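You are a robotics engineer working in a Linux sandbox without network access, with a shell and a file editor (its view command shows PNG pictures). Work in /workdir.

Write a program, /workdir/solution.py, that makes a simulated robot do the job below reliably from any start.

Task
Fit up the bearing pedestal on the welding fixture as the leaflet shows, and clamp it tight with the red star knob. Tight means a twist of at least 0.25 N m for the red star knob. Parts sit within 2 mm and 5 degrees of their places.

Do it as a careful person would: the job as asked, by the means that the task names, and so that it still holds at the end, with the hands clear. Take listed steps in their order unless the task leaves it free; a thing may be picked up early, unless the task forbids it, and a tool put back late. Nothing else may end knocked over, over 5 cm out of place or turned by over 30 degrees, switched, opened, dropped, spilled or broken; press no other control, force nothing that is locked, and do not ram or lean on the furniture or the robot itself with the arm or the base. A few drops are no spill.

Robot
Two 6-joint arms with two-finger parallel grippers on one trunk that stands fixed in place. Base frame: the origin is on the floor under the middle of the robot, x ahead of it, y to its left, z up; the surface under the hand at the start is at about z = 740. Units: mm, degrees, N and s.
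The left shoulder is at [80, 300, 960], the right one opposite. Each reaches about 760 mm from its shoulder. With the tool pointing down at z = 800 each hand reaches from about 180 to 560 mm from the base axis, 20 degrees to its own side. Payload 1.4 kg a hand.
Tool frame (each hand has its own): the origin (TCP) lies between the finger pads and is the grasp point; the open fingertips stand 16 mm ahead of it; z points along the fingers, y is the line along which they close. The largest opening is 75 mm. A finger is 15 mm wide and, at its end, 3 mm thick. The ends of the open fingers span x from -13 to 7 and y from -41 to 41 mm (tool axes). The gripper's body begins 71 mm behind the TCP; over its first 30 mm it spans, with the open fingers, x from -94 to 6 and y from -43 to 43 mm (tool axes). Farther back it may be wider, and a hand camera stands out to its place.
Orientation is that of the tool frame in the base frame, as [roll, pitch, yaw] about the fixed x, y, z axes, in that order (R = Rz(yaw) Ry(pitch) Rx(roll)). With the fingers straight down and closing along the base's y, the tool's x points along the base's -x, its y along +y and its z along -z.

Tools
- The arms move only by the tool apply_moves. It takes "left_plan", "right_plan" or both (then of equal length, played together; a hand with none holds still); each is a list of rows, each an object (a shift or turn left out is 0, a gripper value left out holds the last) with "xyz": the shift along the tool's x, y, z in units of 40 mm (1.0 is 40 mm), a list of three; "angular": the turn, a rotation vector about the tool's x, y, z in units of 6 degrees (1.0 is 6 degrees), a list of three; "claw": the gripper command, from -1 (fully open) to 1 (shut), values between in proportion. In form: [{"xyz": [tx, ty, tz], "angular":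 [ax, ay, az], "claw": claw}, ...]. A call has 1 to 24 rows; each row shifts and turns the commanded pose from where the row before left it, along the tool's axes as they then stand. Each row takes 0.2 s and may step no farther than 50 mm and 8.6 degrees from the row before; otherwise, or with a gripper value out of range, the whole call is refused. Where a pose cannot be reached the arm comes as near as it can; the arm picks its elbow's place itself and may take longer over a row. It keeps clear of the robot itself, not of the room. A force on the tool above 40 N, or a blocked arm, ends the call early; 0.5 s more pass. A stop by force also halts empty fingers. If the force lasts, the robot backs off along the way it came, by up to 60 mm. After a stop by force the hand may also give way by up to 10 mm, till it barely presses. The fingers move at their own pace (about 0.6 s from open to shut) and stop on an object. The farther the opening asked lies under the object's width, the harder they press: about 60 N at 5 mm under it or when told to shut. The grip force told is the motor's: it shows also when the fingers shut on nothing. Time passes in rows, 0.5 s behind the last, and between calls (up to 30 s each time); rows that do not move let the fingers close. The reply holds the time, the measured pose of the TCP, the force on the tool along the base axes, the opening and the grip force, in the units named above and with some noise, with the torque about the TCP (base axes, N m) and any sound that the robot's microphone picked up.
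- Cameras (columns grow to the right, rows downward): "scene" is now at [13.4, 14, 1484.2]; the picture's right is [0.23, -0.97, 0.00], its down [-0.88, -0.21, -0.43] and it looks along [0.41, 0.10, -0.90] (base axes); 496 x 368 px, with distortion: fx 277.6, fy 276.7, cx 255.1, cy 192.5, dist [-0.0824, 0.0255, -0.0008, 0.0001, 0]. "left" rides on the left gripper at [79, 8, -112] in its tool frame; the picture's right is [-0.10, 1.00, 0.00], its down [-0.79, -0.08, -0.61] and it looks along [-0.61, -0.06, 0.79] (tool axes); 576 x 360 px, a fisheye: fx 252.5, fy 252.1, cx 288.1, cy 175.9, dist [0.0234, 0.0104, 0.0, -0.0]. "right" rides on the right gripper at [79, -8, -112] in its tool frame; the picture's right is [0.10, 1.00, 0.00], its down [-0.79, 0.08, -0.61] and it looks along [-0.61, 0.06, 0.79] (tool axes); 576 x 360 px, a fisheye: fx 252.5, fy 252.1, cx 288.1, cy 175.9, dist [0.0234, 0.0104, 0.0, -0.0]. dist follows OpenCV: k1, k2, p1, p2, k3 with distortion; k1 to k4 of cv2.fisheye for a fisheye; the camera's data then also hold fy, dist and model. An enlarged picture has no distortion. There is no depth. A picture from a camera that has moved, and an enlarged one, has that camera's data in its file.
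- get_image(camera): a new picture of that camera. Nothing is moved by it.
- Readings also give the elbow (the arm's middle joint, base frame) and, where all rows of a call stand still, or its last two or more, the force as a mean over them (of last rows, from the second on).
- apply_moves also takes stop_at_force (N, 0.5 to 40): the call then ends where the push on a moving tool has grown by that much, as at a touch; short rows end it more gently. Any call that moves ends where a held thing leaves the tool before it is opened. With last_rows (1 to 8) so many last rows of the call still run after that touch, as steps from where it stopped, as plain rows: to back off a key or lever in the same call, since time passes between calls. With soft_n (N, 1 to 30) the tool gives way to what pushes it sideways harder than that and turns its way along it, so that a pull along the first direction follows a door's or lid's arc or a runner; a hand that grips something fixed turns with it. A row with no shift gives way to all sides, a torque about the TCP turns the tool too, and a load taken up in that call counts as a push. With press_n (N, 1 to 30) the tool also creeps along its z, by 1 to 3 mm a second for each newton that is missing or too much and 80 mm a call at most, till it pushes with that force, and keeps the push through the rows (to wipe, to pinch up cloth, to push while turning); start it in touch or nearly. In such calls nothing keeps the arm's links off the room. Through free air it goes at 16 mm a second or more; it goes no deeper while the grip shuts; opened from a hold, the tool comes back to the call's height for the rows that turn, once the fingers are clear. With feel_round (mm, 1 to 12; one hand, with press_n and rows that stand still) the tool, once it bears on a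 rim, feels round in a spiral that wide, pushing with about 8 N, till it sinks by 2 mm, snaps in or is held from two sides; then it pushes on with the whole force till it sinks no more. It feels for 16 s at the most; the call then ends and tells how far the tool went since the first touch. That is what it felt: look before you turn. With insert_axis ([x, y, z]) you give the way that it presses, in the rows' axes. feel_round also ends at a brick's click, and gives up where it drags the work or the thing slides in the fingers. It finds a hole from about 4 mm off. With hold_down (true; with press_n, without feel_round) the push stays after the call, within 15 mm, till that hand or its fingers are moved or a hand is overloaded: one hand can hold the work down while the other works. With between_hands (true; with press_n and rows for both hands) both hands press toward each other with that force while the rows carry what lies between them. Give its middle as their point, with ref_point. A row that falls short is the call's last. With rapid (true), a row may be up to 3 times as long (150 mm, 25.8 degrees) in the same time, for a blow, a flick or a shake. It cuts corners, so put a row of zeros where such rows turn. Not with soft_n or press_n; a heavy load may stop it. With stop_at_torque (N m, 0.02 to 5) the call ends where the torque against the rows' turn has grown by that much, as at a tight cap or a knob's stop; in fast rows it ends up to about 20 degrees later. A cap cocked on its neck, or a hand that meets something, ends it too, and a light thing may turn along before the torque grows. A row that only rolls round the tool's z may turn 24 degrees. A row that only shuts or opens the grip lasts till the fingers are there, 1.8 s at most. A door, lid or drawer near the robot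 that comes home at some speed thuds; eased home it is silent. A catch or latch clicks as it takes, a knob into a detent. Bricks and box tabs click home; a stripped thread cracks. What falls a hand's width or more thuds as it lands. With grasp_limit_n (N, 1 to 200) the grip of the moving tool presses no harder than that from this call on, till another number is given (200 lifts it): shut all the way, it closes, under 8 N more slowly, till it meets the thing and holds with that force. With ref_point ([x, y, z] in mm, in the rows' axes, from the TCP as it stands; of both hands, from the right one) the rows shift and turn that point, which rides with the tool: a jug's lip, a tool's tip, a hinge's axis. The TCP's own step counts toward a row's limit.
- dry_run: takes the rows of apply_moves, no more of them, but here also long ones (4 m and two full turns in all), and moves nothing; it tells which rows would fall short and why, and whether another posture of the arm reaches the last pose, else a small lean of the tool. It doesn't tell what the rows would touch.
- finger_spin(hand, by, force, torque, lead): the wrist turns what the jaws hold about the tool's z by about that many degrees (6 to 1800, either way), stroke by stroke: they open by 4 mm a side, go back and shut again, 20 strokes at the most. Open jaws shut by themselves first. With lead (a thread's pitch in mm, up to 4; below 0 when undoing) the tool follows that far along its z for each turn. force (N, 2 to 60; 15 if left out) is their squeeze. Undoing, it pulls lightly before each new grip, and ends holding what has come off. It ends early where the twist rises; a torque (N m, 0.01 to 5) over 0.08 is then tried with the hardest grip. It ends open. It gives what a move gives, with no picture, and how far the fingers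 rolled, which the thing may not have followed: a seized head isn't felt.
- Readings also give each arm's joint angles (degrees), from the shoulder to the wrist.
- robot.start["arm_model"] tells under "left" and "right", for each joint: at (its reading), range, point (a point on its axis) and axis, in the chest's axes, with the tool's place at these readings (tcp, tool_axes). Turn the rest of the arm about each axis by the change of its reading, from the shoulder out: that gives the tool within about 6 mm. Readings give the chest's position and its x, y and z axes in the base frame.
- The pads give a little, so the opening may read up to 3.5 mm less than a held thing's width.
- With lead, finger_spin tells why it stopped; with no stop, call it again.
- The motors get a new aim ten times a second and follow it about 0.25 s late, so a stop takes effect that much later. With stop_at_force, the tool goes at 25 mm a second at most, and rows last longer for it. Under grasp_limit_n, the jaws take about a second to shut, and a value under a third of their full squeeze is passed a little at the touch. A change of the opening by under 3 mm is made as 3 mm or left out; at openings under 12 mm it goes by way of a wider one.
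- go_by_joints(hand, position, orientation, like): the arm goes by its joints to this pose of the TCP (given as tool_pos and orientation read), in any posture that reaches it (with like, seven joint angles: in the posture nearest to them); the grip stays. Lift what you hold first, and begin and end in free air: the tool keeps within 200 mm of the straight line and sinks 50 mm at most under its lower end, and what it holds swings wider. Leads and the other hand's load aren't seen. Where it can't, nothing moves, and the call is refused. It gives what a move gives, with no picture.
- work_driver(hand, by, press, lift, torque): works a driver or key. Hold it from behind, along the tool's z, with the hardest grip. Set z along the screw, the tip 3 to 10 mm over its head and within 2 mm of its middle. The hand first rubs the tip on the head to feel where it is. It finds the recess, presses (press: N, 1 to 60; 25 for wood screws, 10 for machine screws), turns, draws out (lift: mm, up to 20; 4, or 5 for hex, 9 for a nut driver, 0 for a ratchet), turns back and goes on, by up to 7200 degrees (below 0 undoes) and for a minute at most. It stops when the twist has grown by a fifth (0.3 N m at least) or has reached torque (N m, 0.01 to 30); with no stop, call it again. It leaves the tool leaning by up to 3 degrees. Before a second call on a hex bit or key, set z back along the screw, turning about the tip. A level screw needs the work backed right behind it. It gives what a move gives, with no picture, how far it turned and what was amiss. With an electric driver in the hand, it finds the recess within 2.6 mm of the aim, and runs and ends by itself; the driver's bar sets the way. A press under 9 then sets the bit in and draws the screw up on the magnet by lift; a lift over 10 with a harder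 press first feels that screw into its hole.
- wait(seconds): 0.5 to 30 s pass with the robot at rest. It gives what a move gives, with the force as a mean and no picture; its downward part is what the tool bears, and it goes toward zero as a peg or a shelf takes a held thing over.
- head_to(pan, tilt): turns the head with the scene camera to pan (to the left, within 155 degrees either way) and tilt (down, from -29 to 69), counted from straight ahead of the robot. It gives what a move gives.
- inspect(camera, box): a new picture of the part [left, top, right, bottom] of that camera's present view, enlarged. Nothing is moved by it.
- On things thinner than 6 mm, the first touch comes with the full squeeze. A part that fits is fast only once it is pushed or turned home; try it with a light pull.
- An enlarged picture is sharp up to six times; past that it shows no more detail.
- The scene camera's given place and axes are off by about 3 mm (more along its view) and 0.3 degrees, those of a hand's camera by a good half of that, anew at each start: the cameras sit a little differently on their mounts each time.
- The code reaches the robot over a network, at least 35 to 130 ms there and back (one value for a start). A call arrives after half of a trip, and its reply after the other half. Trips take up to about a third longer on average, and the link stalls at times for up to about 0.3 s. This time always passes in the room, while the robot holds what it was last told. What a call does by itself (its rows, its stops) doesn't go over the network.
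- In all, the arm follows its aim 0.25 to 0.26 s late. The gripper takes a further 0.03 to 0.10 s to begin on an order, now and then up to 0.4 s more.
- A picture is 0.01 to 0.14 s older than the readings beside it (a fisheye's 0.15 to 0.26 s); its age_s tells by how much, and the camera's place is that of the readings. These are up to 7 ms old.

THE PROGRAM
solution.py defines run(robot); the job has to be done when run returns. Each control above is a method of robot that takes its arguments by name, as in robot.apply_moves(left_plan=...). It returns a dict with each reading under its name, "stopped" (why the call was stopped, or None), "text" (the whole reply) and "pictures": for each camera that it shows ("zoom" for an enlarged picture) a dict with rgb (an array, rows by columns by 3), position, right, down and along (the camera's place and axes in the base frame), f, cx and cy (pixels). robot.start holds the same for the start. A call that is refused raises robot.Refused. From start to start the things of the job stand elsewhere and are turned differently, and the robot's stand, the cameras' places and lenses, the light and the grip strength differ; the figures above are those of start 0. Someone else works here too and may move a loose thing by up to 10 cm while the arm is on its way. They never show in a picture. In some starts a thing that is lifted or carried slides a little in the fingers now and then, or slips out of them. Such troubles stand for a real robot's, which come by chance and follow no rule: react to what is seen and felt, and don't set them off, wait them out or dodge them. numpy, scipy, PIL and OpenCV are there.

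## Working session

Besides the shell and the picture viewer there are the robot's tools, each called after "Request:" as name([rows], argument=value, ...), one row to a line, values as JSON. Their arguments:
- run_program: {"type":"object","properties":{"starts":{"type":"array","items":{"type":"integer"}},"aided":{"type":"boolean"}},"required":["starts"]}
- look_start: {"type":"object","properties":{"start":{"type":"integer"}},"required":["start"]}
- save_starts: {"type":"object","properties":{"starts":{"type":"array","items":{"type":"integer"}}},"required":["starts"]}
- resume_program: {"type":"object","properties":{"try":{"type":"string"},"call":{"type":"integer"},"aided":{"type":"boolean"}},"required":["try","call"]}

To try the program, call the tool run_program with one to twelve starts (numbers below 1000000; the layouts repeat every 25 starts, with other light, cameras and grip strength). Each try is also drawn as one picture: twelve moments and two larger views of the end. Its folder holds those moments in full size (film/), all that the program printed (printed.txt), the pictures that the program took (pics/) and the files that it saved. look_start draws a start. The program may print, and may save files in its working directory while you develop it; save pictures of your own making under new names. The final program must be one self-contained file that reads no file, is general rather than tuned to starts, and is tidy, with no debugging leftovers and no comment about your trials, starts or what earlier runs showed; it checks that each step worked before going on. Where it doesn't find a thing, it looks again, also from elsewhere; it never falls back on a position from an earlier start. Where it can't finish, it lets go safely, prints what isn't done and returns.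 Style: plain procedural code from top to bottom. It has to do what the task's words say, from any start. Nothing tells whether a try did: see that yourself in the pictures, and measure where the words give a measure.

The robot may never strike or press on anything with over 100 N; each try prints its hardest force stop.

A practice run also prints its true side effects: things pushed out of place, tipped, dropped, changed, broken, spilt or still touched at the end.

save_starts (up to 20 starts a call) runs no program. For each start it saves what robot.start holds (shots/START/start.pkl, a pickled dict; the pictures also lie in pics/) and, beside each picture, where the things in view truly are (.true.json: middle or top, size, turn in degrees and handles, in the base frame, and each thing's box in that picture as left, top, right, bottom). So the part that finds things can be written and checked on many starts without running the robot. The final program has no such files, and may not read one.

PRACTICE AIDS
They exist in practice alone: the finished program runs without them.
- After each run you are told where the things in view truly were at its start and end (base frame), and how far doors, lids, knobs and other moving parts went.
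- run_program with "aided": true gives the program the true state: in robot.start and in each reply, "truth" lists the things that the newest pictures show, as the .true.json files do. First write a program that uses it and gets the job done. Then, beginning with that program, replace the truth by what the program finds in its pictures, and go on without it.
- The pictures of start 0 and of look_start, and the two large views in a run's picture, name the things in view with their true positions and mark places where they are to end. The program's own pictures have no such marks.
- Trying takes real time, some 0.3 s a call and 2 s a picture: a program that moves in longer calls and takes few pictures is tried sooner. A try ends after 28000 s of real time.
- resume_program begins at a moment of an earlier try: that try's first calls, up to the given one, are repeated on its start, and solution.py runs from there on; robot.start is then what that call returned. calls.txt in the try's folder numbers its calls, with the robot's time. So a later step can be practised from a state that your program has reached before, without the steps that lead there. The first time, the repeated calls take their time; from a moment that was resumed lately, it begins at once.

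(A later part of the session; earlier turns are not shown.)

```bash
cd /workdir/dev; cat edge.py kin.py
```

```text
# ---------------------------------------------------------------- solids
# A model is a list of prisms. A prism holds its edges, with the normals of the
# two faces that meet there, and a raster of its cross-section for hiding.

RASTER = 4.0


def circle(r, x=0.0, y=0.0, n=48):
    a = np.arange(n) * 2 * np.pi / n
    return np.column_stack([x + r * np.cos(a), y + r * np.sin(a)])


def oblong(w, d, x=0.0, y=0.0):
    return np.array([[-w, -d], [w, -d], [w, d], [-w, d]]) / 2 + (x, y)


def mirrored(half):
    """Closed outline from its right half, listed from the bottom up."""
    half = np.array(half, float)
    return np.vstack([half, half[::-1] * (-1, 1)])


def prism(outline, z0, z1, holes=(), tapered=None, frame=np.eye(4), rims=(1, 1), bores=True):
    core = outline if tapered is None else tapered
    edges = []
    for k, loop in enumerate([outline] + [h[::-1] for h in holes]):
        n = len(loop)
        low = np.column_stack([loop, np.full(n, z0)])
        top = np.column_stack([loop if k else core, np.full(n, z1)])
        side = unit(np.cross(np.roll(low, -1, 0) - low, top - low))
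        before = np.roll(side, 1, 0)
        up = np.tile([0.0, 0.0, 1.0], (n, 1))
        sharp = np.ones((n, 1))
        if rims[1]:
            edges.append(np.hstack([top, np.roll(top, -1, 0), side, up, sharp]))
        if k == 0 or bores:
            if rims[0]:
                edges.append(np.hstack([low, np.roll(low, -1, 0), side, -up, sharp]))
            edges.append(np.hstack([low, top, side, before, (side * before).sum(1, keepdims=True) < 0.3]))
    e = np.vstack(edges)
    R = frame[:3, :3]
    e = np.hstack([carry(frame, e[:, :3]), carry(frame, e[:, 3:6]), e[:, 6:9] @ R.T, e[:, 9:12] @ R.T, e[:, 12:]])
    lo, hi = core.min(0), core.max(0)
    section = np.zeros(np.ceil((hi - lo) * RASTER).astype(int)[::-1] + 2, np.uint8)
    cv2.fillPoly(section, [np.round((p - lo) * RASTER).astype(np.int32) for p in [core, *holes]], 1)
    section = cv2.erode(section, np.ones((3, 3)), borderValue=0)
    return dict(edges=e, into=inv(frame), lo=np.r_[lo, z0] + 0.15, hi=np.r_[hi, z1] - 0.15, section=section)


def placed(model, T):
    """The model moved by T."""
    R = T[:3, :3]
    moved = []
    for s in model:
        e = s["edges"]
        e = np.hstack([carry(T, e[:, :3]), carry(T, e[:, 3:6]), e[:, 6:9] @ R.T, e[:, 9:12] @ R.T, e[:, 12:]])
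        moved.append(dict(s, edges=e, into=s["into"] @ inv(T)))
    return moved


def edge_points(model, spacing):
    """Points about so far apart along the model's sharp edges."""
    e = np.vstack([solid["edges"] for solid in model])
    e = e[e[:, 12] > 0]
    length = norm(e[:, 3:6] - e[:, :3], axis=1)
    total = np.cumsum(length)
    at = np.arange(0, total[-1], spacing)
    k = np.searchsorted(total, at)
    return e[k, 3:6] + ((total[k] - at) / length[k])[:, None] * (e[k, :3] - e[k, 3:6])


def inside(solid, q):
    """Whether points, given in the solid's own frame, lie in its cross-section."""
    cell = np.round((q[..., :2] - solid["lo"][:2] + 0.15) * RASTER).astype(int)
    h, w = solid["section"].shape
    return solid["section"][np.clip(cell[..., 1], 0, h - 1), np.clip(cell[..., 0], 0, w - 1)] > 0


def hidden(solids, eye, points):
    out = np.zeros(len(points), bool)
    for s in solids:
        p = carry(s["into"], points)
        d = carry(s["into"], eye) - p + 1e-9
        a, b = (s["lo"] - p) / d, (s["hi"] - p) / d
        near = np.maximum(np.minimum(a, b).max(1), 0.0)
        far = np.minimum(np.maximum(a, b).min(1), 1.0)
        k = np.flatnonzero((near < far) & ~out)
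        if len(k):
            t = near[k, None] + (far - near)[k, None] * np.linspace(0, 1, 20)
            out[k] = inside(s, p[k, None] + t[..., None] * d[k, None]).any(1)
    return out


def visible_edges(pic, model, seen_as, screens=(), spacing=5.0, margin=3):
    """Points on the model's visible edges, with the edges' directions.

    seen_as is the model's pose in the camera's frame; screens are solids in that frame."""
    eye = inv(seen_as)[:3, 3]
    e = np.vstack([s["edges"] for s in model])
    view = unit(eye - (e[:, :3] + e[:, 3:6]) / 2)
    f1, f2 = (view * e[:, 6:9]).sum(1), (view * e[:, 9:12]).sum(1)
    ids = np.flatnonzero(np.where(e[:, 12] > 0, np.maximum(f1, f2) > 0, f1 * f2 < 0))
    a, b = e[ids, :3], e[ids, 3:6]
    length = norm(project(pic, carry(seen_as, a)) - project(pic, carry(seen_as, b)), axis=1)
    total = np.cumsum(np.minimum(length, 1500))
    at = np.arange(spacing / 2, total[-1], spacing)
    k = np.searchsorted(total, at)
    part = 1 - (total[k] - at) / np.minimum(length, 1500)[k]
    points, along = a[k] + part[:, None] * (b - a)[k], unit(b - a)[k]
    P = carry(seen_as, points)
    uv = project(pic, P)
    h, w = pic["rgb"].shape[:2]
    ok = (P[:, 2] > 10) & (uv > margin).all(1) & (uv < (w - 1 - margin, h - 1 - margin)).all(1)
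    ok[ok] = ~hidden(model, eye, points[ok])
    ok[ok] = ~hidden(screens, np.zeros(3), P[ok])
    return points[ok], along[ok], ids[k][ok], part[ok]


# ---------------------------------------------------------------- fitting models to pictures


def tones(pic, blur):
    """The picture, smoothed, on a scale where dark and bright edges count alike."""
    if ("tones", blur) not in pic:
        pic["tones", blur] = cv2.GaussianBlur(np.sqrt(pic["rgb"].astype(np.float32) + 6), (0, 0), blur)
    return pic["tones", blur]


def across(pic, seen_as, points, along):
    uv = project(pic, carry(seen_as, points))
    t = unit(project(pic, carry(seen_as, points + 0.1 * along)) - uv)
    return uv, np.column_stack([-t[:, 1], t[:, 0]])


def levers(pic, seen_as, points, uv, normal):
    """How far edge points move across their edges for a step of the pose."""
    moved = [project(pic, carry(nudged(seen_as, d), points)) - uv for d in 0.01 * np.eye(6)]
    return np.column_stack([(m * normal).sum(1) * 100 for m in moved])


def worth(J):
    """Weights under which the few edge points that alone fix some part of the pose count for more."""
    own = ((J @ np.linalg.inv(J.T @ J + np.eye(6))) * J).sum(1)
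    return own + 0.5 * own.mean()


def edge_profile(pic, uv, normal, reach, blur=0.8):
    """Strength of the step in tone at each whole pixel along the normals."""
    s = np.arange(-reach - 1, reach + 2, dtype=np.float32)
    tangent = normal[:, ::-1] * (1, -1)
    total = 0
    for side in (-2, 0, 2):
        at = ((uv + side * tangent)[:, None] + s[None, :, None] * normal[:, None]).astype(np.float32)
        total = total + cv2.remap(tones(pic, blur), at, None, cv2.INTER_LINEAR, borderMode=cv2.BORDER_REPLICATE)
    return norm(total[:, 2:] - total[:, :-2], axis=2) / 3


def nearest_edges(pic, uv, normal, reach, floor=0.35):
    """Offset to the likeliest picture edge along each normal, and its weight."""
    g = edge_profile(pic, uv, normal, reach + 1)
    left, mid, right = g[:, :-2], g[:, 1:-1], g[:, 2:]
    s = np.arange(-reach, reach + 1)
    peak = (mid >= left) & (mid > right) & (mid > floor)
    merit = peak * mid / (mid + 3 * floor) / (1 + (s / (0.6 * reach)) ** 2)
    i, k = np.arange(len(uv)), merit.argmax(1)
    bend = np.minimum(left[i, k] - 2 * mid[i, k] + right[i, k], -1e-6)
    offset = s[k] + np.clip(0.5 * (left[i, k] - right[i, k]) / bend, -0.5, 0.5)
    return offset, peak[i, k] * mid[i, k] / (mid[i, k] + 2 * floor)


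def edge_maps(pic, slack):
    """For eight directions: how surely an edge of that direction lies within slack pixels."""
    if "sharp maps" not in pic:
        t = tones(pic, 1.0)
        gx, gy = cv2.Sobel(t, -1, 1, 0) / 4, cv2.Sobel(t, -1, 0, 1) / 4
        xx, xy, yy = (gx * gx).sum(2), (gx * gy).sum(2), (gy * gy).sum(2)
        pic["sharp maps"] = []
        for a in np.arange(8) * np.pi / 8:
            c, s = float(np.cos(a)), float(np.sin(a))
            power = np.maximum(c * c * xx + 2 * c * s * xy + s * s * yy, 0)
            m = np.maximum(np.sqrt(power) - 2 * np.sqrt(np.maximum(xx + yy - power, 0)) - 0.25, 0)
            pic["sharp maps"].append(m / (m + 0.5))
    if ("maps", slack) not in pic:
        disc = cv2.getStructuringElement(cv2.MORPH_ELLIPSE, (2 * slack - 1, 2 * slack - 1))
        wide = [cv2.GaussianBlur(cv2.dilate(m, disc), (0, 0), 0.5 * slack + 0.3) for m in pic["sharp maps"]]
        pic["maps", slack] = np.array([m - 0.6 * cv2.blur(m, (8 * slack + 15, 8 * slack + 15)) for m in wide])
    return pic["maps", slack]


def edge_score(maps, uv, normal, weights=None):
    """For each row of pixels, how well edges with these normals lie there."""
    way = np.round(np.arctan2(normal[..., 1], normal[..., 0]) * 8 / np.pi).astype(int) % 8
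    u, v = np.round(uv).astype(int).transpose(2, 0, 1)
    _, h, w = maps.shape
    seen = (u >= 0) & (u < w) & (v >= 0) & (v < h)
    return np.average(maps[way, v.clip(0, h - 1), u.clip(0, w - 1)] * seen, 1, weights)


def search(pic, model, guess, spread, screens=(), keep=3):
    """The poses near guess that best lay the model's edges on the picture's.

    spread is the guess's covariance along and about the model's axes."""
    points, along, _, _ = visible_edges(pic, model, guess, screens)
    if len(points) < 12:
        return [guess]
    points, along = points[::len(points) // 200 + 1], along[::len(points) // 200 + 1]
    uv, normal = across(pic, guess, points, along)
    root = np.linalg.cholesky(spread + 1e-8 * np.eye(6))
    wander = max(norm(project(pic, carry(nudged(guess, r), points)) - uv, axis=1).mean() for r in root.T)
    if wander < 1.5:
        return [guess]
    rng, weights = np.random.default_rng(0), worth(levers(pic, guess, points, uv, normal))
    z = rng.normal(size=(int(np.clip(200 * wander, 600, 4000)), 6)) * 1.3
    z[0] = 0
    for slack in [s for s in (10, 6, 3) if s < wander * 0.7] + [2, 1]:
        x = z @ root.T
        R = guess[:3, :3] @ Rotation.from_rotvec(x[:, 3:], degrees=True).as_matrix()
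        P = points @ R.transpose(0, 2, 1) + carry(guess, x[:, :3])[:, None]
        at = project(pic, P)
        t = project(pic, P + 0.1 * along @ R.transpose(0, 2, 1)) - at
        score = edge_score(edge_maps(pic, slack), at, t[..., ::-1] * (-1, 1), weights)
        order = np.argsort(0.003 * (z * z).sum(1) - score)
        best = []
        while len(order) and len(best) < 12:
            best.append(order[0])
            order = order[norm(at[order, ::10] - at[order[0], ::10], axis=2).mean(1) > 1.5 * slack]
        found = [nudged(guess, x[k]) for k in best[:keep]]
        sizes = rng.choice([0.3, 0.6, 1.2], size=(len(best), 120, 1)) * min(slack / wander, 0.6)
        sizes[:, 0] = 0
        z = (z[best][:, None] + sizes * rng.normal(size=(len(best), 120, 6))).reshape(-1, 6)
    return found


def step_between(A, B):
    """The step that nudges A into B."""
    D = inv(A) @ B
    return np.r_[D[:3, 3], turn_vector(D[:3, :3])]


def refine(pics, model, start, guess, spread, screens=(), reaches=(6, 4, 3, 2, 2)):
    """Fits the model to pictures taken from one place.

    Returns its pose, the information that the edges gave on it, and the share of its edges found."""
    S, prior = start, np.linalg.inv(spread + 1e-8 * np.eye(6))
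    info, share = np.zeros((6, 6)), 0.0
    for n, reach in enumerate(reaches):
        if n % 2 == 0:
            samples = [visible_edges(pic, model, S, screens, 4.0)[:2] for pic in pics]
        rows, misses, weights = [], [], []
        for pic, (points, along) in zip(pics, samples):
            if len(points):
                uv, normal = across(pic, S, points, along)
                offset, weight = nearest_edges(pic, uv, normal, reach)
                rows.append(levers(pic, S, points, uv, normal))
                misses.append(offset)
                weights.append(weight)
        if sum(map(len, misses)) < 12:
            return S, np.zeros((6, 6)), 0.0
        J, miss, weight = np.vstack(rows), np.concatenate(misses), np.concatenate(weights)
        pull, x = step_between(S, guess), np.zeros(6)
        for _ in range(6):
            w = weight / (1 + ((miss - J @ x) / (0.3 * reach)) ** 2) * min(1.0, 12 / np.sqrt(len(miss))) * 0.5
            info = (J.T * w) @ J
            x = np.linalg.solve(info + prior, (J.T * w) @ miss + prior @ pull)
        S = nudged(S, x)
        share = np.average((weight > 0) & (np.abs(miss - J @ x) < 1.2), weights=worth(J))
    return S, info, share


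def locate(pics, model, guess, spread, screens=()):
    """Searches the first picture for the model and refines the best finds on all."""
    fits = [refine(pics, model, S, guess, spread, screens) for S in search(pics[0], model, guess, spread, screens)]
    prior = np.linalg.inv(spread + 1e-8 * np.eye(6))
    return max(fits, key=lambda f: f[2] - 0.004 * step_between(guess, f[0]) @ prior @ step_between(guess, f[0]))


def adjoint(T):
    """Turns a step in the frame T into the same step in the outer frame."""
    R, (x, y, z) = T[:3, :3], T[:3, 3]
    lever = np.radians([[0, -z, y], [z, 0, -x], [-y, x, 0]])
    return np.block([[R, lever @ R], [np.zeros((3, 3)), R]])


def spread_of(shift, angle, about=np.eye(4)):
    """Covariance of a pose that may be off by these shifts and angles in the frame about."""
    A = adjoint(about) * np.r_[np.broadcast_to(shift, 3), np.broadcast_to(angle, 3)]
    return A @ A.T
# ---------------------------------------------------------------- the arms

SIDE = {"left": 1.0, "right": -1.0}
OTHER = {"left": "right", "right": "left"}
UPPER_ARM, FOREARM, ELBOW_BEND, WRIST_LINK = 264.0, 252.2, 13.74, 74.0
WRIST_TO_TCP = np.array([44.0, 0.0, 166.7])
JOINT_LOW = np.array([-148.0, -88.0, 2.0, -88.0, 2.0, -118.0])
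JOINT_HIGH = np.array([173.0, 118.0, 175.0, 88.0, 178.0, 118.0])
DOWN = np.diag([-1.0, 1.0, -1.0])


def tool_pose(p, yaw=0.0, tilt=0.0):
    """Fingers down and closing level, swung by tilt towards the heading yaw."""
    return pose(p, turn((0, 0, yaw)) @ turn((0, -tilt, 0)) @ DOWN)


def tipped(hand, T, angle):
    """Poses (..., 4, 4) tipped about their origins, so that what points down swings away from the shoulder."""
    out = T[..., :3, 3] - (60.0, 300.0 * SIDE[hand], 0.0)
    turns = unit(np.cross(out, (0, 0, 1))) * np.asarray(angle)[..., None]
    R = Rotation.from_rotvec(turns.reshape(-1, 3), degrees=True).as_matrix().reshape(*turns.shape, 3)
    T = np.array(np.broadcast_to(T, (*turns.shape[:-1], 4, 4)))
    T[..., :3, :3] = R @ T[..., :3, :3]
    return T


def joints_for(hand, T, offsets=0.0):
    """Joint readings for tool poses (..., 4, 4), and how many degrees they keep from their limits."""
    R, side = T[..., :3, :3], SIDE[hand]
    wrist = T[..., :3, 3] - R @ WRIST_TO_TCP - (60.0, 300.0 * side, 960.0)
    swing = np.arctan2(wrist[..., 1], wrist[..., 0])
    out = np.stack([np.cos(swing), np.sin(swing), 0 * swing], -1)
    left = np.stack([-np.sin(swing), np.cos(swing), 0 * swing], -1)
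    z = R[..., 2]
    pitch = np.pi - np.arctan2((z * out).sum(-1), -z[..., 2])
    lean = np.arcsin(np.clip((z * left).sum(-1), -1, 1))
    roll = np.arctan2(-(R[..., 0] * left).sum(-1), (R[..., 1] * left).sum(-1))
    r = np.hypot(wrist[..., 0], wrist[..., 1]) - 20.0 - WRIST_LINK * np.sin(pitch)
    h = wrist[..., 2] - WRIST_LINK * np.cos(pitch)
    c = (r * r + h * h - UPPER_ARM**2 - FOREARM**2) / (2 * UPPER_ARM * FOREARM)
    bend = np.arccos(np.clip(c, -1, 0.985))
    shoulder = np.arctan2(r, h) - np.arctan2(FOREARM * np.sin(bend), UPPER_ARM + FOREARM * np.cos(bend))
    q = np.degrees(np.stack([-side * swing, shoulder, bend, pitch - shoulder - bend, side * lean, side * roll], -1))
    q += np.subtract((0, 0, ELBOW_BEND, -ELBOW_BEND, 90, 0), offsets)
    room = np.minimum(q - JOINT_LOW, JOINT_HIGH - q).min(-1)
    return q, np.minimum(room, np.degrees(bend) - 21 - 200 * np.maximum(c - 0.985, 0))


def tool_at(hand, q):
    """The tool's pose at these joint angles."""
    side = SIDE[hand]
    links = [((60, 300 * side, 960), (0, 0, -side), q[0]), ((20, 0, 0), (0, 1, 0), q[1]),
             ((0, 0, UPPER_ARM), (0, 1, 0), q[2] - ELBOW_BEND), ((0, 0, FOREARM), (0, 1, 0), q[3] + ELBOW_BEND),
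             ((0, 0, WRIST_LINK), (-side, 0, 0), q[4] - 90), ((0, 0, 0), (0, 0, -side), q[5])]
    T = np.eye(4)
    for shift, axis, angle in links:
        T = T @ pose(shift, turn(np.multiply(axis, angle)))
    return T @ pose(WRIST_TO_TCP)


# ---------------------------------------------------------------- the gripper, in the tool's frame

# Sections of a finger from its tip back: z, the span in x, and the span in y outside the opening.
FINGER = np.array([[16, -4.2, 6.1, 0.0, 2.7], [12, -7.7, 6.4, 0.0, 3.3], [2, -16.5, 6.6, 0.0, 5.0],
                   [-10, -27.8, 6.4, 0.8, 7.2], [-25, -40.9, 6.8, 1.6, 12.9], [-42, -56.1, 6.9, 2.6, 20.0],
                   [-56, -92.0, 8.0, 3.0, 25.0]])
# Boxes round the carriage, the body, the camera's stalk, the camera and the wrist: x, y and z spans.
HAND_BOXES = [((-96, 11), (-63, 63), (-87, -56)), ((-75, -13), (-31, 31), (-150, -87)),
              ((-13, 70), (-14, 14), (-126, -110)), ((69, 97), (-22, 22), (-131, -102)),
              ((-135, 0), (-50, 50), (-240, -150))]
CARRIAGE = [prism(oblong(103, 124, -42.5), -85, -58)]


def fingers(opening):
    solids = []
    for side in (1, -1):
        cuts = [np.column_stack([[x0, x1, x1, x0], side * (opening / 2 + np.array([y0, y0, y1, y1]))])[::side]
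                for _, x0, x1, y0, y1 in FINGER]
        solids += [prism(cuts[k + 1], FINGER[k + 1, 0], FINGER[k, 0], tapered=cuts[k], rims=(0, k == 0))
                   for k in range(len(cuts) - 1)]
    return solids


def finger_section(z):
    return [np.interp(-z, -FINGER[:, 0], column) for column in FINGER.T[1:]]


@functools.cache
def hand_points(opening):
    """Points all over the gripper, for testing what it would touch."""
    points = []
    for z in np.arange(16, -57, -4):
        x0, x1, y0, y1 = finger_section(z)
        points += [(x, side * (opening / 2 + y), z)
                   for x in np.linspace(x0, x1, int((x1 - x0) / 8) + 3) for y in (y0, y1) for side in (1, -1)]
    for box, spacing in zip(HAND_BOXES, (7.5, 12, 10, 10, 25)):
        axes = [np.linspace(a, b, int((b - a) / spacing) + 2) for a, b in box]
        block = np.stack(np.meshgrid(*axes), -1).reshape(-1, 3)
        points += list(block[((block == block.min(0)) | (block == block.max(0)))[:, [0, 2]].any(1)])
    return np.array(points, np.float32)
```

```bash
cd /workdir/dev; cat track.py find.py
```

```text
# ---------------------------------------------------------------- keeping track
# One Kalman filter holds where the things are and how each arm's readings err: the set of its
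# base, the offsets of its joints, and a small rest that changes as it moves. The fixture, as
# the scene camera first shows it, defines the frame.

BASE_DOUBT = [9, 7, 5, 0.7, 0.7, 0.9]
JOINT_DOUBT = [0.8, 0.8, 1.0, 2.5, 2.5, 3.0]
REST_DOUBT = np.array([0.8, 0.8, 0.8, 0.2, 0.2, 0.2])
BACKLASH = np.array([0.155, 0.05, 0.015, 0.03, 0.1, 0.055])
FIT_DOUBT = np.diag([0.12, 0.12, 0.12, 0.08, 0.08, 0.08]) ** 2
SLOT = {hand: slice(18 * k, 18 * k + 18) for k, hand in enumerate(SIDE)}
SLOT.update({name: slice(36 + 6 * k, 42 + 6 * k) for k, name in enumerate(THINGS)})

arms = {}
where = {}
last_seen = {}
doubt = np.zeros((36 + 6 * len(THINGS),) * 2)


def set_doubt(name, spread):
    doubt[SLOT[name]] = doubt[:, SLOT[name]] = 0
    doubt[SLOT[name], SLOT[name]] = spread


def roundly(name, spread):
    """The covariance without the turn that does not show on a round thing."""
    keep = np.r_[np.ones(5), PERIOD[name] > 0]
    return spread * np.outer(keep, keep)


def believe(name, T, spread):
    """Notes a thing's pose: in the tool's frame while a hand holds it."""
    where[name] = T
    set_doubt(name, roundly(name, spread))


def forget(name):
    """Notes that a part is no longer where it was thought to be."""
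    last_seen[name] = middle_of(name, place_of(name))
    del where[name]
    for arm in arms.values():
        if arm["holds"] == name:
            arm["holds"] = None


def reading_in(reply, hand):
    return pose(reply[hand + "_tool_pos"], Rotation.from_euler("xyz", reply[hand + "_orientation"], degrees=True).as_matrix())


def begin_tracking(start):
    where.clear()
    for hand in SIDE:
        reading = reading_in(start, hand)
        mount = inv(reading) @ camera_pose(start["pictures"][hand])
        arms[hand] = dict(joints=joints_for(hand, reading)[0], error=np.zeros(18), mount=mount,
                          lens=start["pictures"][hand], holds=None, parked=False, aim=None, slack=np.zeros(6))
        set_doubt(hand, np.diag(np.r_[BASE_DOUBT, JOINT_DOUBT, REST_DOUBT]) ** 2)
    take_in(start)


def take_in(reply, ways=None):
    """Notes a reply's readings; ways holds the joint readings that a hand was led through."""
    for hand, arm in arms.items():
        q = joints_for(hand, reading_in(reply, hand))[0]
        way = (ways or {}).get(hand, [q])
        for step in np.diff([arm["joints"], *(way + (q - way[-1]))], axis=0):
            arm["slack"] = np.clip(arm["slack"] - step, -BACKLASH, BACKLASH)
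        kept = np.exp(-norm(q - arm["joints"]) / 40 - 0.03)
        rest = slice(SLOT[hand].stop - 6, SLOT[hand].stop)
        arm["error"][12:] *= kept
        doubt[rest] *= kept
        doubt[:, rest] *= kept
        doubt[rest, rest] += np.diag((1 - kept**2) * REST_DOUBT**2)
        arm.update(joints=q, opening=reply[hand + "_opening"], torque=np.array(reply[hand + "_torque"]),
                   force=np.array(reply.get(hand + "_mean force", reply[hand + "_ft_force"])))


def base_error(hand, error):
    shoulder = pose((60, 300 * SIDE[hand], 960))
    return nudged(shoulder, error[:6]) @ inv(shoulder)


def true_tool(hand, q=None, error=None):
    """Where the tool truly is at these joint readings; by default at the present ones."""
    q = arms[hand]["joints"] + arms[hand]["slack"] if q is None else q
    error = arms[hand]["error"] if error is None else error
    return nudged(base_error(hand, error) @ tool_at(hand, q + error[6:12]), error[12:])


def joints_to_reach(hand, T):
    """Joint readings that truly bring the tool to these poses, and their room to the limits."""
    error = arms[hand]["error"]
    return joints_for(hand, inv(base_error(hand, error)) @ T @ inv(nudged(np.eye(4), error[12:])), error[6:12])


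def true_camera(hand, error=None):
    return true_tool(hand, error=error) @ arms[hand]["mount"]


def place_of(name):
    for hand, arm in arms.items():
        if arm["holds"] == name:
            return true_tool(hand) @ where[name]
    return where[name]


def outline_of(name, T, margin=0.0):
    P = carry(T, np.vstack([corners_of(solid) for solid in MODEL[name]]))
    return np.vstack([P + d for d in margin * np.vstack([np.eye(3), -np.eye(3)])])


def middle_of(name, T):
    P = outline_of(name, FLAT)
    return carry(T, (P.min(0) + P.max(0)) / 2)


def solids_except(*names):
    return [solid for name in where if name not in names for solid in placed(MODEL[name], place_of(name))]


def fittings():
    return placed(FITTINGS, where["fixture"]) if "fixture" in where else []


def screens_for(name, eye):
    """Everything that may hide a thing, in the frame of a camera."""
    hands = [solid for hand, arm in arms.items() if not arm["parked"]
             for solid in placed(fingers(arm["opening"]) + CARRIAGE, true_tool(hand))]
    return placed(solids_except(name) + hands + STAND, inv(eye))


def shown(hand, name, eye, screens):
    """The part of a thing's edges that a hand's camera would see from there."""
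    seen_as = inv(eye) @ place_of(name)
    free, whole = (len(visible_edges(arms[hand]["lens"], MODEL[name], seen_as, s, margin=m)[0])
                   for s, m in ((screens, 3), ((), -1000)))
    return free / max(whole, 1)


def observe(hand, name, pics, upset=None, least=0.5):
    """Fits a thing in a hand camera's pictures and updates the filter. Tells whether it is there; None if hidden.

    upset is the covariance of a move that it may have made unseen, and least the share of its edges that must show."""
    arm, eye = arms[hand], true_camera(hand)
    guess, screens = inv(eye) @ place_of(name), screens_for(name, eye)
    if shown(hand, name, eye, screens) < 0.15:
        return None
    H = np.zeros((6, len(doubt)))
    H[:, SLOT[name]] = np.eye(6)
    if arm["holds"] != name:
        H[:, SLOT[hand]] = np.transpose([100 * step_between(guess, inv(true_camera(hand, arm["error"] + d)) @ where[name])
                                         for d in 0.01 * np.eye(18)])
    spread, moved = H @ doubt @ H.T + FIT_DOUBT, np.zeros((6, 6))
    seen_as, info, share = locate(pics, MODEL[name], guess, spread, screens)
    for scale, fair in ((1, 1.0), (4, 0.68)):
        if upset is not None and share < fair:
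            again = locate(pics, MODEL[name], guess, spread + scale * roundly(name, upset), screens)
            if again[2] > share + 0.02 * scale:
                (seen_as, info, share), moved = again, scale * roundly(name, upset)
    say('  see', hand, name, round(share, 2), step_between(guess, seen_as), 'UP' * int(moved.any()), hush=len(pics) < 2)
    if share < least:
        return False
    spread += moved
    doubt[SLOT[name], SLOT[name]] += moved
    gain = doubt @ H.T @ np.linalg.inv(spread)
    change = gain @ step_between(guess, seen_as)
    doubt[:] -= gain @ (spread - np.linalg.inv(np.linalg.inv(spread) + info)) @ gain.T
    for other in arms:
        arms[other]["error"] += change[SLOT[other]]
    for other in where:
        where[other] = nudged(where[other], change[SLOT[other]])
    return True
# ---------------------------------------------------------------- finding things on the table


def corners_of(solid):
    return solid["edges"][:, :6].reshape(-1, 3)


def size_of(model):
    return np.ptp(np.vstack([corners_of(solid) for solid in model]), axis=0).max()


def stitched(tiles, f=900.0):
    """Enlarged pictures from one place, joined into one."""
    rims = np.array([[(u - t["cx"]) / t["f"], (v - t["cy"]) / t["f"]]
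                     for t in tiles for u, v in ((0, 0), t["rgb"].shape[1::-1])]) * f
    low, size = rims.min(0), np.ptp(rims, axis=0).astype(int)
    rgb = np.zeros((size[1], size[0], 3), np.uint8)
    for t in tiles:
        k = f / t["f"]
        shift = np.array([[k, 0, -k * t["cx"] - low[0]], [0, k, -k * t["cy"] - low[1]]])
        cv2.warpAffine(t["rgb"], shift, tuple(size), rgb, cv2.INTER_LINEAR, cv2.BORDER_TRANSPARENT)
    return dict(rgb=rgb, f=f, cx=-low[0], cy=-low[1])


def likeness(pic, colour):
    """How much each pixel looks like that colour, taking the commonest one for the table's grey."""
    if "hues" not in pic:
        logs = np.log(cv2.blur(pic["rgb"], (3, 3)).astype(np.float32) + 4)
        logs -= np.median(logs[pic["rgb"].any(2)], 0)
        pic["hues"] = logs @ np.float32([[1, 0, 0], [-1, 1, 1], [0, -1, 0]])
    return np.exp(-0.5 * (((pic["hues"] - np.float32(colour[0])) / np.float32(colour[1])) ** 2).sum(2))


def uncovered(pic, screens):
    """Mask of the pixels that these solids, given in the camera's frame, leave free."""
    free = np.ones(pic["rgb"].shape[:2], np.uint8)
    for P in map(corners_of, screens):
        if P[:, 2].min() > 10:
            cv2.fillConvexPoly(free, cv2.convexHull(np.round(project(pic, P)).astype(np.int32)), 0)
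    return free


def height_at(heights, P):
    i, j = ((P[..., k] - MAP_CORNER[k] + 0.5).astype(int).clip(0, MAP_SIZE[k] - 1) for k in (0, 1))
    return heights[i, j]


def centred(model, attitude):
    """The model's pose in that attitude with its middle over the origin and its lowest point at height 0."""
    corners = np.vstack([corners_of(solid) for solid in model])
    x, y, _ = carry(attitude, (corners.min(0) + corners.max(0)) / 2)
    return pose((-x, -y, -carry(attitude, corners)[:, 2].min())) @ attitude


def settled(points, spots, heights, slack):
    """Lets a body down on the map at each spot. Gives the places where it is then borne on all sides of its middle."""
    gaps = points[:, 2] - height_at(heights, spots[:, None] + points[:, :2])
    level = np.maximum(-gaps.min(1), TABLE)
    borne = (gaps + level[:, None] < slack).astype(np.float32) @ (points[:, :2] @ circle(1, n=8).T > -4).astype(np.float32)
    return np.column_stack([spots, level])[borne.all(1)]


def likely_spots(pic, eye, colour, size, step, area, heights, free):
    """The places in an area where the picture shows edges or that colour."""
    x, y = np.meshgrid(np.arange(*area[0], step), np.arange(*area[1], step))
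    P = np.dstack([x, y, x])
    P[..., 2] = height_at(heights, P) + 10
    at = project(pic, carry(inv(eye), P)).astype(np.float32)
    signs = (likeness(pic, colour) + 0.5 * edge_maps(pic, 3).max(0).clip(0)) * free
    patch = cv2.GaussianBlur(cv2.remap(signs.astype(np.float32), at, None, cv2.INTER_LINEAR), (0, 0), size / step / 5).ravel()
    best = np.argsort(-patch)[:8000]
    return P.reshape(-1, 3)[best[patch[best] > 0.02], :2]


def distinct(finds, size, count):
    """So many of the best finds, each a tuple from its merit to its pose, that differ clearly from one another."""
    kept = []
    for find in sorted(finds, key=lambda find: -find[0]):
        if len(kept) < count and all(norm(gap(find[-1], other[-1]) / np.repeat((size / 4, 20), 3)) > 1 for other in kept):
            kept.append(find)
    return kept


def find(pic, eye, model, colour, period, attitudes, area, heights, screens, free):
    """Fits of a model that rests on the map within an area, the best first: each with its merit and its pose."""
    size = size_of(model)
    step = np.clip(size / 22, 2, 6)
    spots = likely_spots(pic, eye, colour, size, step, area, heights, free)
    maps, tint = edge_maps(pic, round(step)) * free, cv2.GaussianBlur(likeness(pic, colour) * free, (0, 0), size / 6)
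    span = norm(eye[:3, 3] - (*np.mean(area, 1), TABLE)) * min(size / 60, 1)
    guesses, body = [], edge_points(model, size / 12)
    for attitude in attitudes:
        level, found = abs(attitude[2, 2]) > 0.999, []
        for yaw in np.arange(0, max(period, 1) if level else 360, np.degrees(2.5 * step / size)):
            lying = flat_pose(0, 0, 0, yaw) @ centred(model, attitude)
            places = settled(carry(lying, body), spots, heights, size / 14)
            districts = np.round((places[:, :2] - np.mean(area, 1)) / span) @ (100, 1)
            for here in (places[districts == district] for district in np.unique(districts)):
                seen_as = inv(eye) @ pose(here.mean(0)) @ lying
                points, along = (a[::len(a) // 70 + 1] for a in visible_edges(pic, model, seen_as, (), size / 25, -999)[:2])
                P = carry(seen_as, points) + ((here - here.mean(0)) @ eye[:3, :3])[:, None]
                at = project(pic, P)
                u, v = at.mean(1).astype(int).clip(0, np.array(tint.shape[::-1]) - 1).T
                score = edge_score(maps, at, across(pic, seen_as, points, along)[1]) + 0.15 * tint[v, u]
                found.append((score.max(), tint[v, u][score.argmax()], pose(here[score.argmax()]) @ lying))
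        guesses += distinct(found, size, 4 if len(attitudes) < 9 else 2)
    fits = []
    for _, strength, T in sorted(guesses, key=lambda guess: -guess[0])[:25]:
        tilt = 0.3 if len(attitudes) == 1 else 5
        spread = spread_of((step, step, 1 + tilt / 4), (tilt, tilt, 4), pose(np.mean(body, 0), T[:3, :3].T))
        seen_as, _, share = locate([pic], model, inv(eye) @ T, spread, screens)
        fits.append((share + 0.5 * min(strength, 0.3), eye @ seen_as))
    return sorted(fits, key=lambda fit: -fit[0])
```

```bash
cd /workdir/dev; cat plan.py
```

```text
# ---------------------------------------------------------------- planning

MAP_CORNER, MAP_SIZE = np.array([-200.0, -1000.0]), (1200, 2000)
LIFT = 45.0


def upper_faces(solid):
    """The corners of a solid, or, where its outline stands on end, those of each face that looks up."""
    if abs(solid["into"][2, 2]) > 0.3:
        return [corners_of(solid)]
    e = solid["edges"]
    depth = solid["into"][2, :3] * (solid["hi"][2] - solid["lo"][2] + 0.3)
    rims = e[(e[:, 8] > 0.05) & (np.abs(e[:, 9:12] @ unit(depth)) > 0.99)]
    return [np.array([a, b, a - inward, b - inward])
            for a, b, inward in zip(rims[:, :3], rims[:, 3:6], rims[:, 9:12] * norm(depth))]


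def relief(solids):
    """The height of these solids and the table, in cells of one millimetre."""
    heights = np.full(MAP_SIZE, TABLE, np.float32)
    for P in sorted((face for solid in solids for face in upper_faces(solid)), key=lambda P: P[:, 2].max()):
        cells = np.round(P[:, :2] - MAP_CORNER).astype(np.int32)
        cv2.fillConvexPoly(heights, cv2.convexHull(cells[:, ::-1].copy()), float(P[:, 2].max()))
    return heights


def height_map(*left_out):
    """The height of everything that a hand has to keep clear of."""
    held = [arm["holds"] for arm in arms.values()]
    return relief(solids_except(*left_out, *held) + STAND_BERTH + fittings())


def widened(heights, margin):
    return cv2.dilate(heights, cv2.getStructuringElement(cv2.MORPH_ELLIPSE, (2 * margin + 1, 2 * margin + 1)))


def headroom(heights, poses, points):
    """For each tool pose, how far the lowest of its points keeps above the map."""
    room = []
    for T in np.array_split(poses.astype(np.float32), len(poses) // 500 + 1):
        P = points @ T[:, :3, :3].transpose(0, 2, 1) + T[:, None, :3, 3]
        room.append((P[..., 2] - height_at(heights, P)).min(1))
    return np.concatenate(room)


def grips(at, heading, width, tips, tilts, cost=0.0, plays=(8, 3), rolls=(0,)):
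    """Ways to pinch a part at a point, with the fingertips reaching down to the height tips."""
    z = np.arange(16, -25, -0.5)
    x0, x1 = finger_section(z)[:2]
    outline = np.column_stack([np.r_[x0, x1, np.linspace(x0[0], x1[0], 20)], np.zeros(2 * len(z) + 20), np.r_[z, z, [16] * 20]])
    found = []
    for tilt in tilts:
        swung = carry(tool_pose((0, 0, 0), 0, tilt), outline)
        rise = swung[:, 2].min() + at[2] - tips
        band = swung[np.abs(swung[:, 2] - rise) < 0.6, 0]
        level = tool_pose((-(band.min() + band.max()) / 2, 0, -rise), 0, tilt)
        found += [dict(tool=flat_pose(*at, heading) @ pose(R=turn((roll, 0, 0))) @ level, width=width,
                       opening=min(width + 2 * play, 75), cost=cost + ((tilt - 10) / 25) ** 2 + 0.7 * k + abs(roll) / 2)
                  for k, play in enumerate(plays) for roll in rolls]
    return found


FORWARD, ANY_TILT = range(0, 51, 5), range(-30, 51, 5)
PIN_GRIPS = grips((0, 0, 23), 0, 24, 18.5, FORWARD) + grips((0, 0, 34), 0, 12, 28, FORWARD, 2)
SIDE_PLATE_GRIPS = grips((0, 0, 48), 90, 47, 42, FORWARD, plays=(1.5,))
WEB_GRIPS = ([g for tips in (35, 38, 40) for g in grips((0, 0, tips / 2 + 24), 0, 6, tips, ANY_TILT, 3 + (tips - 35) / 4, (3.3,))]
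             + grips((0, 0, 38), 90, 58, 26, ANY_TILT, 0, (6,)))


def plate_grips(offsets):
    return [g for x in offsets for tips, cost, rolls in ((-7, 0, (0, -6, 6)), (1, 2, (0,)))
            for g in grips((x, 0, 3.5), 0, 58, tips, range(-30, 56, 5), cost + abs(x) / 25, (7,), rolls)]


GRIPS = {
    "first pin": PIN_GRIPS, "second pin": PIN_GRIPS, "foot plate": plate_grips((-56, -48, -17, -10, 0, 10, 17, 48, 56)),
    "first side plate": SIDE_PLATE_GRIPS, "second side plate": SIDE_PLATE_GRIPS,
    "first web": WEB_GRIPS, "second web": WEB_GRIPS, "top plate": plate_grips((-10, 0, 10)),
    "boss": grips((0, 0, 15), 0, 34, 7.5, FORWARD) + grips((0, 0, 18), 0, 34, 14, FORWARD, 2),
    "pad": grips((0, 0, 6.5), 0, 40, 2, FORWARD),
    "knob": grips((0, 0, 19.5), 0, 42, 7, FORWARD, plays=(12, 6)) + grips((0, 0, 22), 0, 42, 15, FORWARD, 2, (12, 6)),
}

# Where a part can be pinched, however it lies: a point, the line along which the fingers close,
# the part's width there, and the play that the open fingers get.
X, Y, Z = np.eye(3)
PIN_PINCHES = [((0, 0, 22), X, 24, 7)]
SIDE_PLATE_PINCHES = ([((0, 0, 46), X, 47, 1.5), ((0, 0, 32.2), Z, 53.5, 6)]
                      + [((x, 0, z), Y, 6, 6) for x, z in ((0, 48), (0, 16), (36, 14), (-36, 14), (36, 44), (-36, 44))])
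WEB_PINCHES = ([((0, 0, 36), X, 58, 6), ((0, 0, 14), X, 58, 6), ((0, 0, 24), Z, 48, 6)]
               + [((x, 0, z), Y, 6, 6) for x, z in ((0, 38), (0, 10), (20, 36), (-20, 36))])
PINCHES = {
    "first pin": PIN_PINCHES, "second pin": PIN_PINCHES,
    "foot plate": ([((x, 0, 3), Y, 58, 6) for x in (-52, -12, 12, 52)]
                   + [((x, y, 3), Z, 6, 6) for x in (-52, 0, 52) for y in (-20, 20)]),
    "first side plate": SIDE_PLATE_PINCHES, "second side plate": SIDE_PLATE_PINCHES,
    "first web": WEB_PINCHES, "second web": WEB_PINCHES,
    "top plate": ([((x, 0, 3), Y, 58, 6) for x in (-25, 0, 25)] + [((x, 0, 3), X, 32, 3) for x in (-24, 24)]
                  + [((x, y, 3), Z, 6, 6) for x in (-28, 28) for y in (-18, 18)]),
    "boss": [((0, 0, 14), X, 34, 7), ((0, 0, 14), X, 34, 2.5)],
    "pad": [((0, 0, 6), X, 40, 7), ((0, 0, 6), X, 40, 2.5)],
    "knob": [((0, 0, 20), turn((0, 0, angle)) @ X, 42.5 if angle % 60 == 30 else 46, play)
             for angle in (0, 15, 30, 45, 60, 90, 120, 150) for play in (7, 2.5)],
}


def loose_grips(name, T, offsets=(0,)):
    """Grips on a part that lies as in the pose T, to which the fingers can come straight down."""
    up, found = T[2, :3], []
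    for (at, line, width, play), offset in itertools.product(PINCHES[name], offsets):
        if abs(line @ up) < 0.4:
            x = unit(np.cross(line, up))
            frame = pose(at + offset * x, np.column_stack([x, line, np.cross(x, line)]))
            for heading, (depth, cost) in itertools.product((0, 180), ((8, 2), (4.5, 2.5), (2, 3.5), (0.5, 5))):
                choice = grips((0, 0, 0), heading, width, -depth, (-40, -35, -25, -10, 5, 20, 30, 35, 40, 45, 50, 55),
                               cost + 3 / play + abs(offset), (play,))
                found += [dict(g, tool=frame @ g["tool"]) for g in choice]
    return [g for g in found if not hidden(MODEL[name], 1e4 * up, carry(g["tool"], hand_points(g["opening"]))).any()]


# The heights over its seat at which a part meets a rim that it has to get past.
RIMS = {"first pin": [16.6], "second pin": [16.6], "foot plate": [STUD_TOP - 10, 17.4], "first side plate": [5.5],
        "second side plate": [5.5], "first web": [48, 23.8], "second web": [48, 23.8], "top plate": [STUD_TOP - 64, 5.5],
        "boss": [STUD_TOP - 64.7, 5.5], "pad": [STUD_TOP - 86.5], "knob": [STUD_TOP - 96.4]}
# The parts that guide another one, from a height over its seat downward.
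SIDE_PLATES = {"first side plate": 48, "second side plate": 48}
HOSTS = {"first side plate": {"foot plate": 6}, "second side plate": {"foot plate": 6}, "first web": SIDE_PLATES,
         "second web": SIDE_PLATES, "top plate": SIDE_PLATES, "boss": {"top plate": 6}}

ALL_ROUND = np.array([flat_pose(0, 0, 0, yaw) for yaw in range(0, 360, 10)])
# Tool poses at which something went wrong.
balked = []


def alike(name):
    """The turns that leave a part looking the same."""
    return ALL_ROUND[::PERIOD[name] // 10 or 1]


def nearest_turn(name, T, to):
    """Of the ways in which a part fits into the place T, the one nearest to another pose."""
    return min(T @ (ALL_ROUND if name == "knob" else alike(name)), key=lambda U: norm(gap(U, to)))


def clearance_maps(name):
    heights = height_map(name)
    return widened(heights, 1), widened(heights, 6)


def access(hand, part_poses, options, rise, maps, tip=8.0):
    """The cost of each grip on the part in each of its poses: infinite where the hand cannot get there.

    The hand must also reach the pose that is higher by rise, for which it may tip by some degrees."""
    held = np.reshape([g["tool"] for g in options], (-1, 4, 4))
    slant, upward = (part_poses[:, 2, :3] @ held[:, :3, k].T for k in (1, 2))
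    i, j = np.nonzero((np.abs(slant) < 0.41) & (upward < -0.45))
    tools = part_poses[i] @ held[j]
    upright, leaning = (joints_to_reach(hand, tipped(hand, raised(tools, rise), a))[1] for a in (0.0, tip))
    room = np.minimum(joints_to_reach(hand, tools)[1], np.maximum(upright, np.minimum(leaning, 2.1)))
    cost = np.where(room > 2, 12 / (np.abs(room) + 2) + np.clip(2 - upright, 0, 30) / 10 + 20 * slant[i, j] ** 2, np.inf)
    for T in balked:
        cost += 3 * (norm(tools[:, :3] - T[:3], axis=1) @ (3, 3, 3, 0.03) < 2)
    openings = np.array([g["opening"] for g in options])[j]
    for opening, (heights, girth, fine) in itertools.product(set(openings), zip(maps, (1.0, 1.1), (np.inf, 1.5))):
        k = np.isfinite(cost) & (openings == opening)
        cost[k] += np.where(headroom(heights, tools[k], hand_points(opening) * np.float32([girth, 1, 1])) > 0.4, 0, fine)
    costs = np.full(slant.shape, np.inf)
    costs[i, j] = cost
    return costs


def seat_access(hand, name, options, maps):
    """The poses that a part may have in its seat, and the cost of each grip there."""
    seats = where["fixture"] @ SEATS[name] @ (ALL_ROUND if name == "knob" else alike(name))
    cost = access(hand, seats, options, RIMS[name][0] + 10, maps, 8.0 if name in ("foot plate", "top plate") else 1.5)
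    if name == "knob":
        cost = np.max([np.roll(cost, k, 0) for k in range(7)], 0)
    return seats, cost + 4.0 * (np.arange(len(options)) >= len(GRIPS[name]))


def best_transfer(name, options, maps, stop=None):
    """The cheapest way for one hand to take a part to its seat, or to a stop on the way, without letting go."""
    best = dict(cost=np.inf)
    turns = alike(name)
    for hand in SIDE:
        take = access(hand, where[name] @ turns, options, LIFT, maps)
        if stop is None:
            targets, put = seat_access(hand, name, options, maps)
        else:
            targets, put = stop, access(hand, stop, options, LIFT, maps)
        total = take.min(0) + put.min(0) + [g["cost"] for g in options]
        k = total.argmin()
        if total[k] < best["cost"]:
            turned = turns[take[:, k].argmin()]
            best = dict(options[k], cost=total[k], hand=hand, tool=turned @ options[k]["tool"],
                        target=targets[put[:, k].argmin()] @ inv(turned), direct=stop is None)
    return best


def home_of(name):
    """A plate's own place in its holder, in a list that is empty for other parts."""
    return [where[holder] @ HOMES[holder][name] for holder in HOMES if name in HOMES[holder] and holder in where]


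def bare_spots(name, heights):
    """Places on the table, well spread, where there is most room for a part."""
    radius = size_of(MODEL[name]) * 0.6
    room = cv2.distanceTransform((heights <= TABLE).astype(np.uint8), cv2.DIST_L2, 5)
    spots = carry(where["fixture"], [(x, y, 0) for x in range(-420, 421, 10) for y in np.arange(radius - 270, 150 - radius, 10)])
    spots = spots[(height_at(room, spots) > radius + 10) & (spots[:, 0] > 250) & (spots[:, 0] < 580)]
    chosen = []
    for spot in spots[np.argsort(np.abs(spots[:, 1]) / 20 - height_at(room, spots)), :2]:
        if len(chosen) < 14 and all(norm(spot - other) > 70 for other in chosen):
            chosen.append(spot)
    return chosen


def stops_for(name, attitudes, heights):
    """The places where a part can be set down on its way: for each the poses that look alike, and a fee."""
    stops, spots = [(home @ alike(name), 2.0) for home in home_of(name)], bare_spots(name, heights)
    for attitude in attitudes[name in HOMES["rack"]:]:
        level = abs(attitude[2, 2]) > 0.999
        lying = centred(MODEL[name], attitude) @ alike(name)
        lying = lying[np.abs(lying[:, 2, 0]) < 0.01] if PERIOD[name] != 60 or level else lying[::3]
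        stops += [(flat_pose(*spot, TABLE, yaw) @ lying, 2.0 if level else 4.0)
                  for spot in spots for yaw in range(0, max(PERIOD[name], 1) if level else 360, 20)]
    return stops


def plan_transfer(name):
    """How to take a part to its seat, or else to the first of some stops where it gets turned or changes hands."""
    maps = clearance_maps(name)
    best = best_transfer(name, GRIPS[name], maps)
    if best["cost"] < 9:
        return best
    own = loose_grips(name, where[name], (0, -3.5, 3.5))
    usable = np.min([access(hand, where[name] @ alike(name), own, LIFT, maps) for hand in SIDE], (0, 1)) < np.inf
    attitudes = ATTITUDES[name] if lean_of(where[name]) > 10 else [FLAT]
    options = [*GRIPS[name], *itertools.compress(own, usable), *(g for T in attitudes for g in loose_grips(name, T))]
    stops, fees = zip(*stops_for(name, attitudes, maps[0]))
    firsts, base = np.cumsum([0, *map(len, stops)])[:-1], np.array([g["cost"] for g in options])
    here = np.array([access(hand, where[name] @ alike(name), options, LIFT, maps).min(0) for hand in SIDE])
    there = np.array([np.minimum.reduceat(access(hand, np.vstack(stops), options, LIFT, maps), firsts) for hand in SIDE])
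    onward = np.array([seat_access(hand, name, options, maps)[1].min(0) for hand in SIDE])
    for _ in range(4):
        to_go = fees + (there + (base + onward)[:, None]).min((0, 2))
        onward = np.minimum(onward, (there + to_go[:, None]).min(1))
    total = to_go + (there + (base + here)[:, None]).min((0, 2))
    best = best_transfer(name, options, maps)
    return best_transfer(name, options, maps, stops[total.argmin()]) if total.min() < best["cost"] else best


def resting_place(hand):
    """Where a hand can set down what it holds, if need be from a finger's length above the table."""
    name = arms[hand]["holds"]
    maps = clearance_maps(name)
    stops = stops_for(name, ATTITUDES[name], maps[0])
    poses, fees = np.vstack([stop for stop, _ in stops]), np.concatenate([[fee] * len(stop) for stop, fee in stops])
    grip = dict(arms[hand]["grip"], tool=inv(where[name]))
    cost = fees + np.minimum(*(access(hand, raised(poses, h), [grip], 20, maps)[:, 0] + h for h in (1, 15)))
    if not np.isfinite(cost.min()):
        raise Setback(f"there is no place to set the {name} down")
    return poses[cost.argmin()]
```

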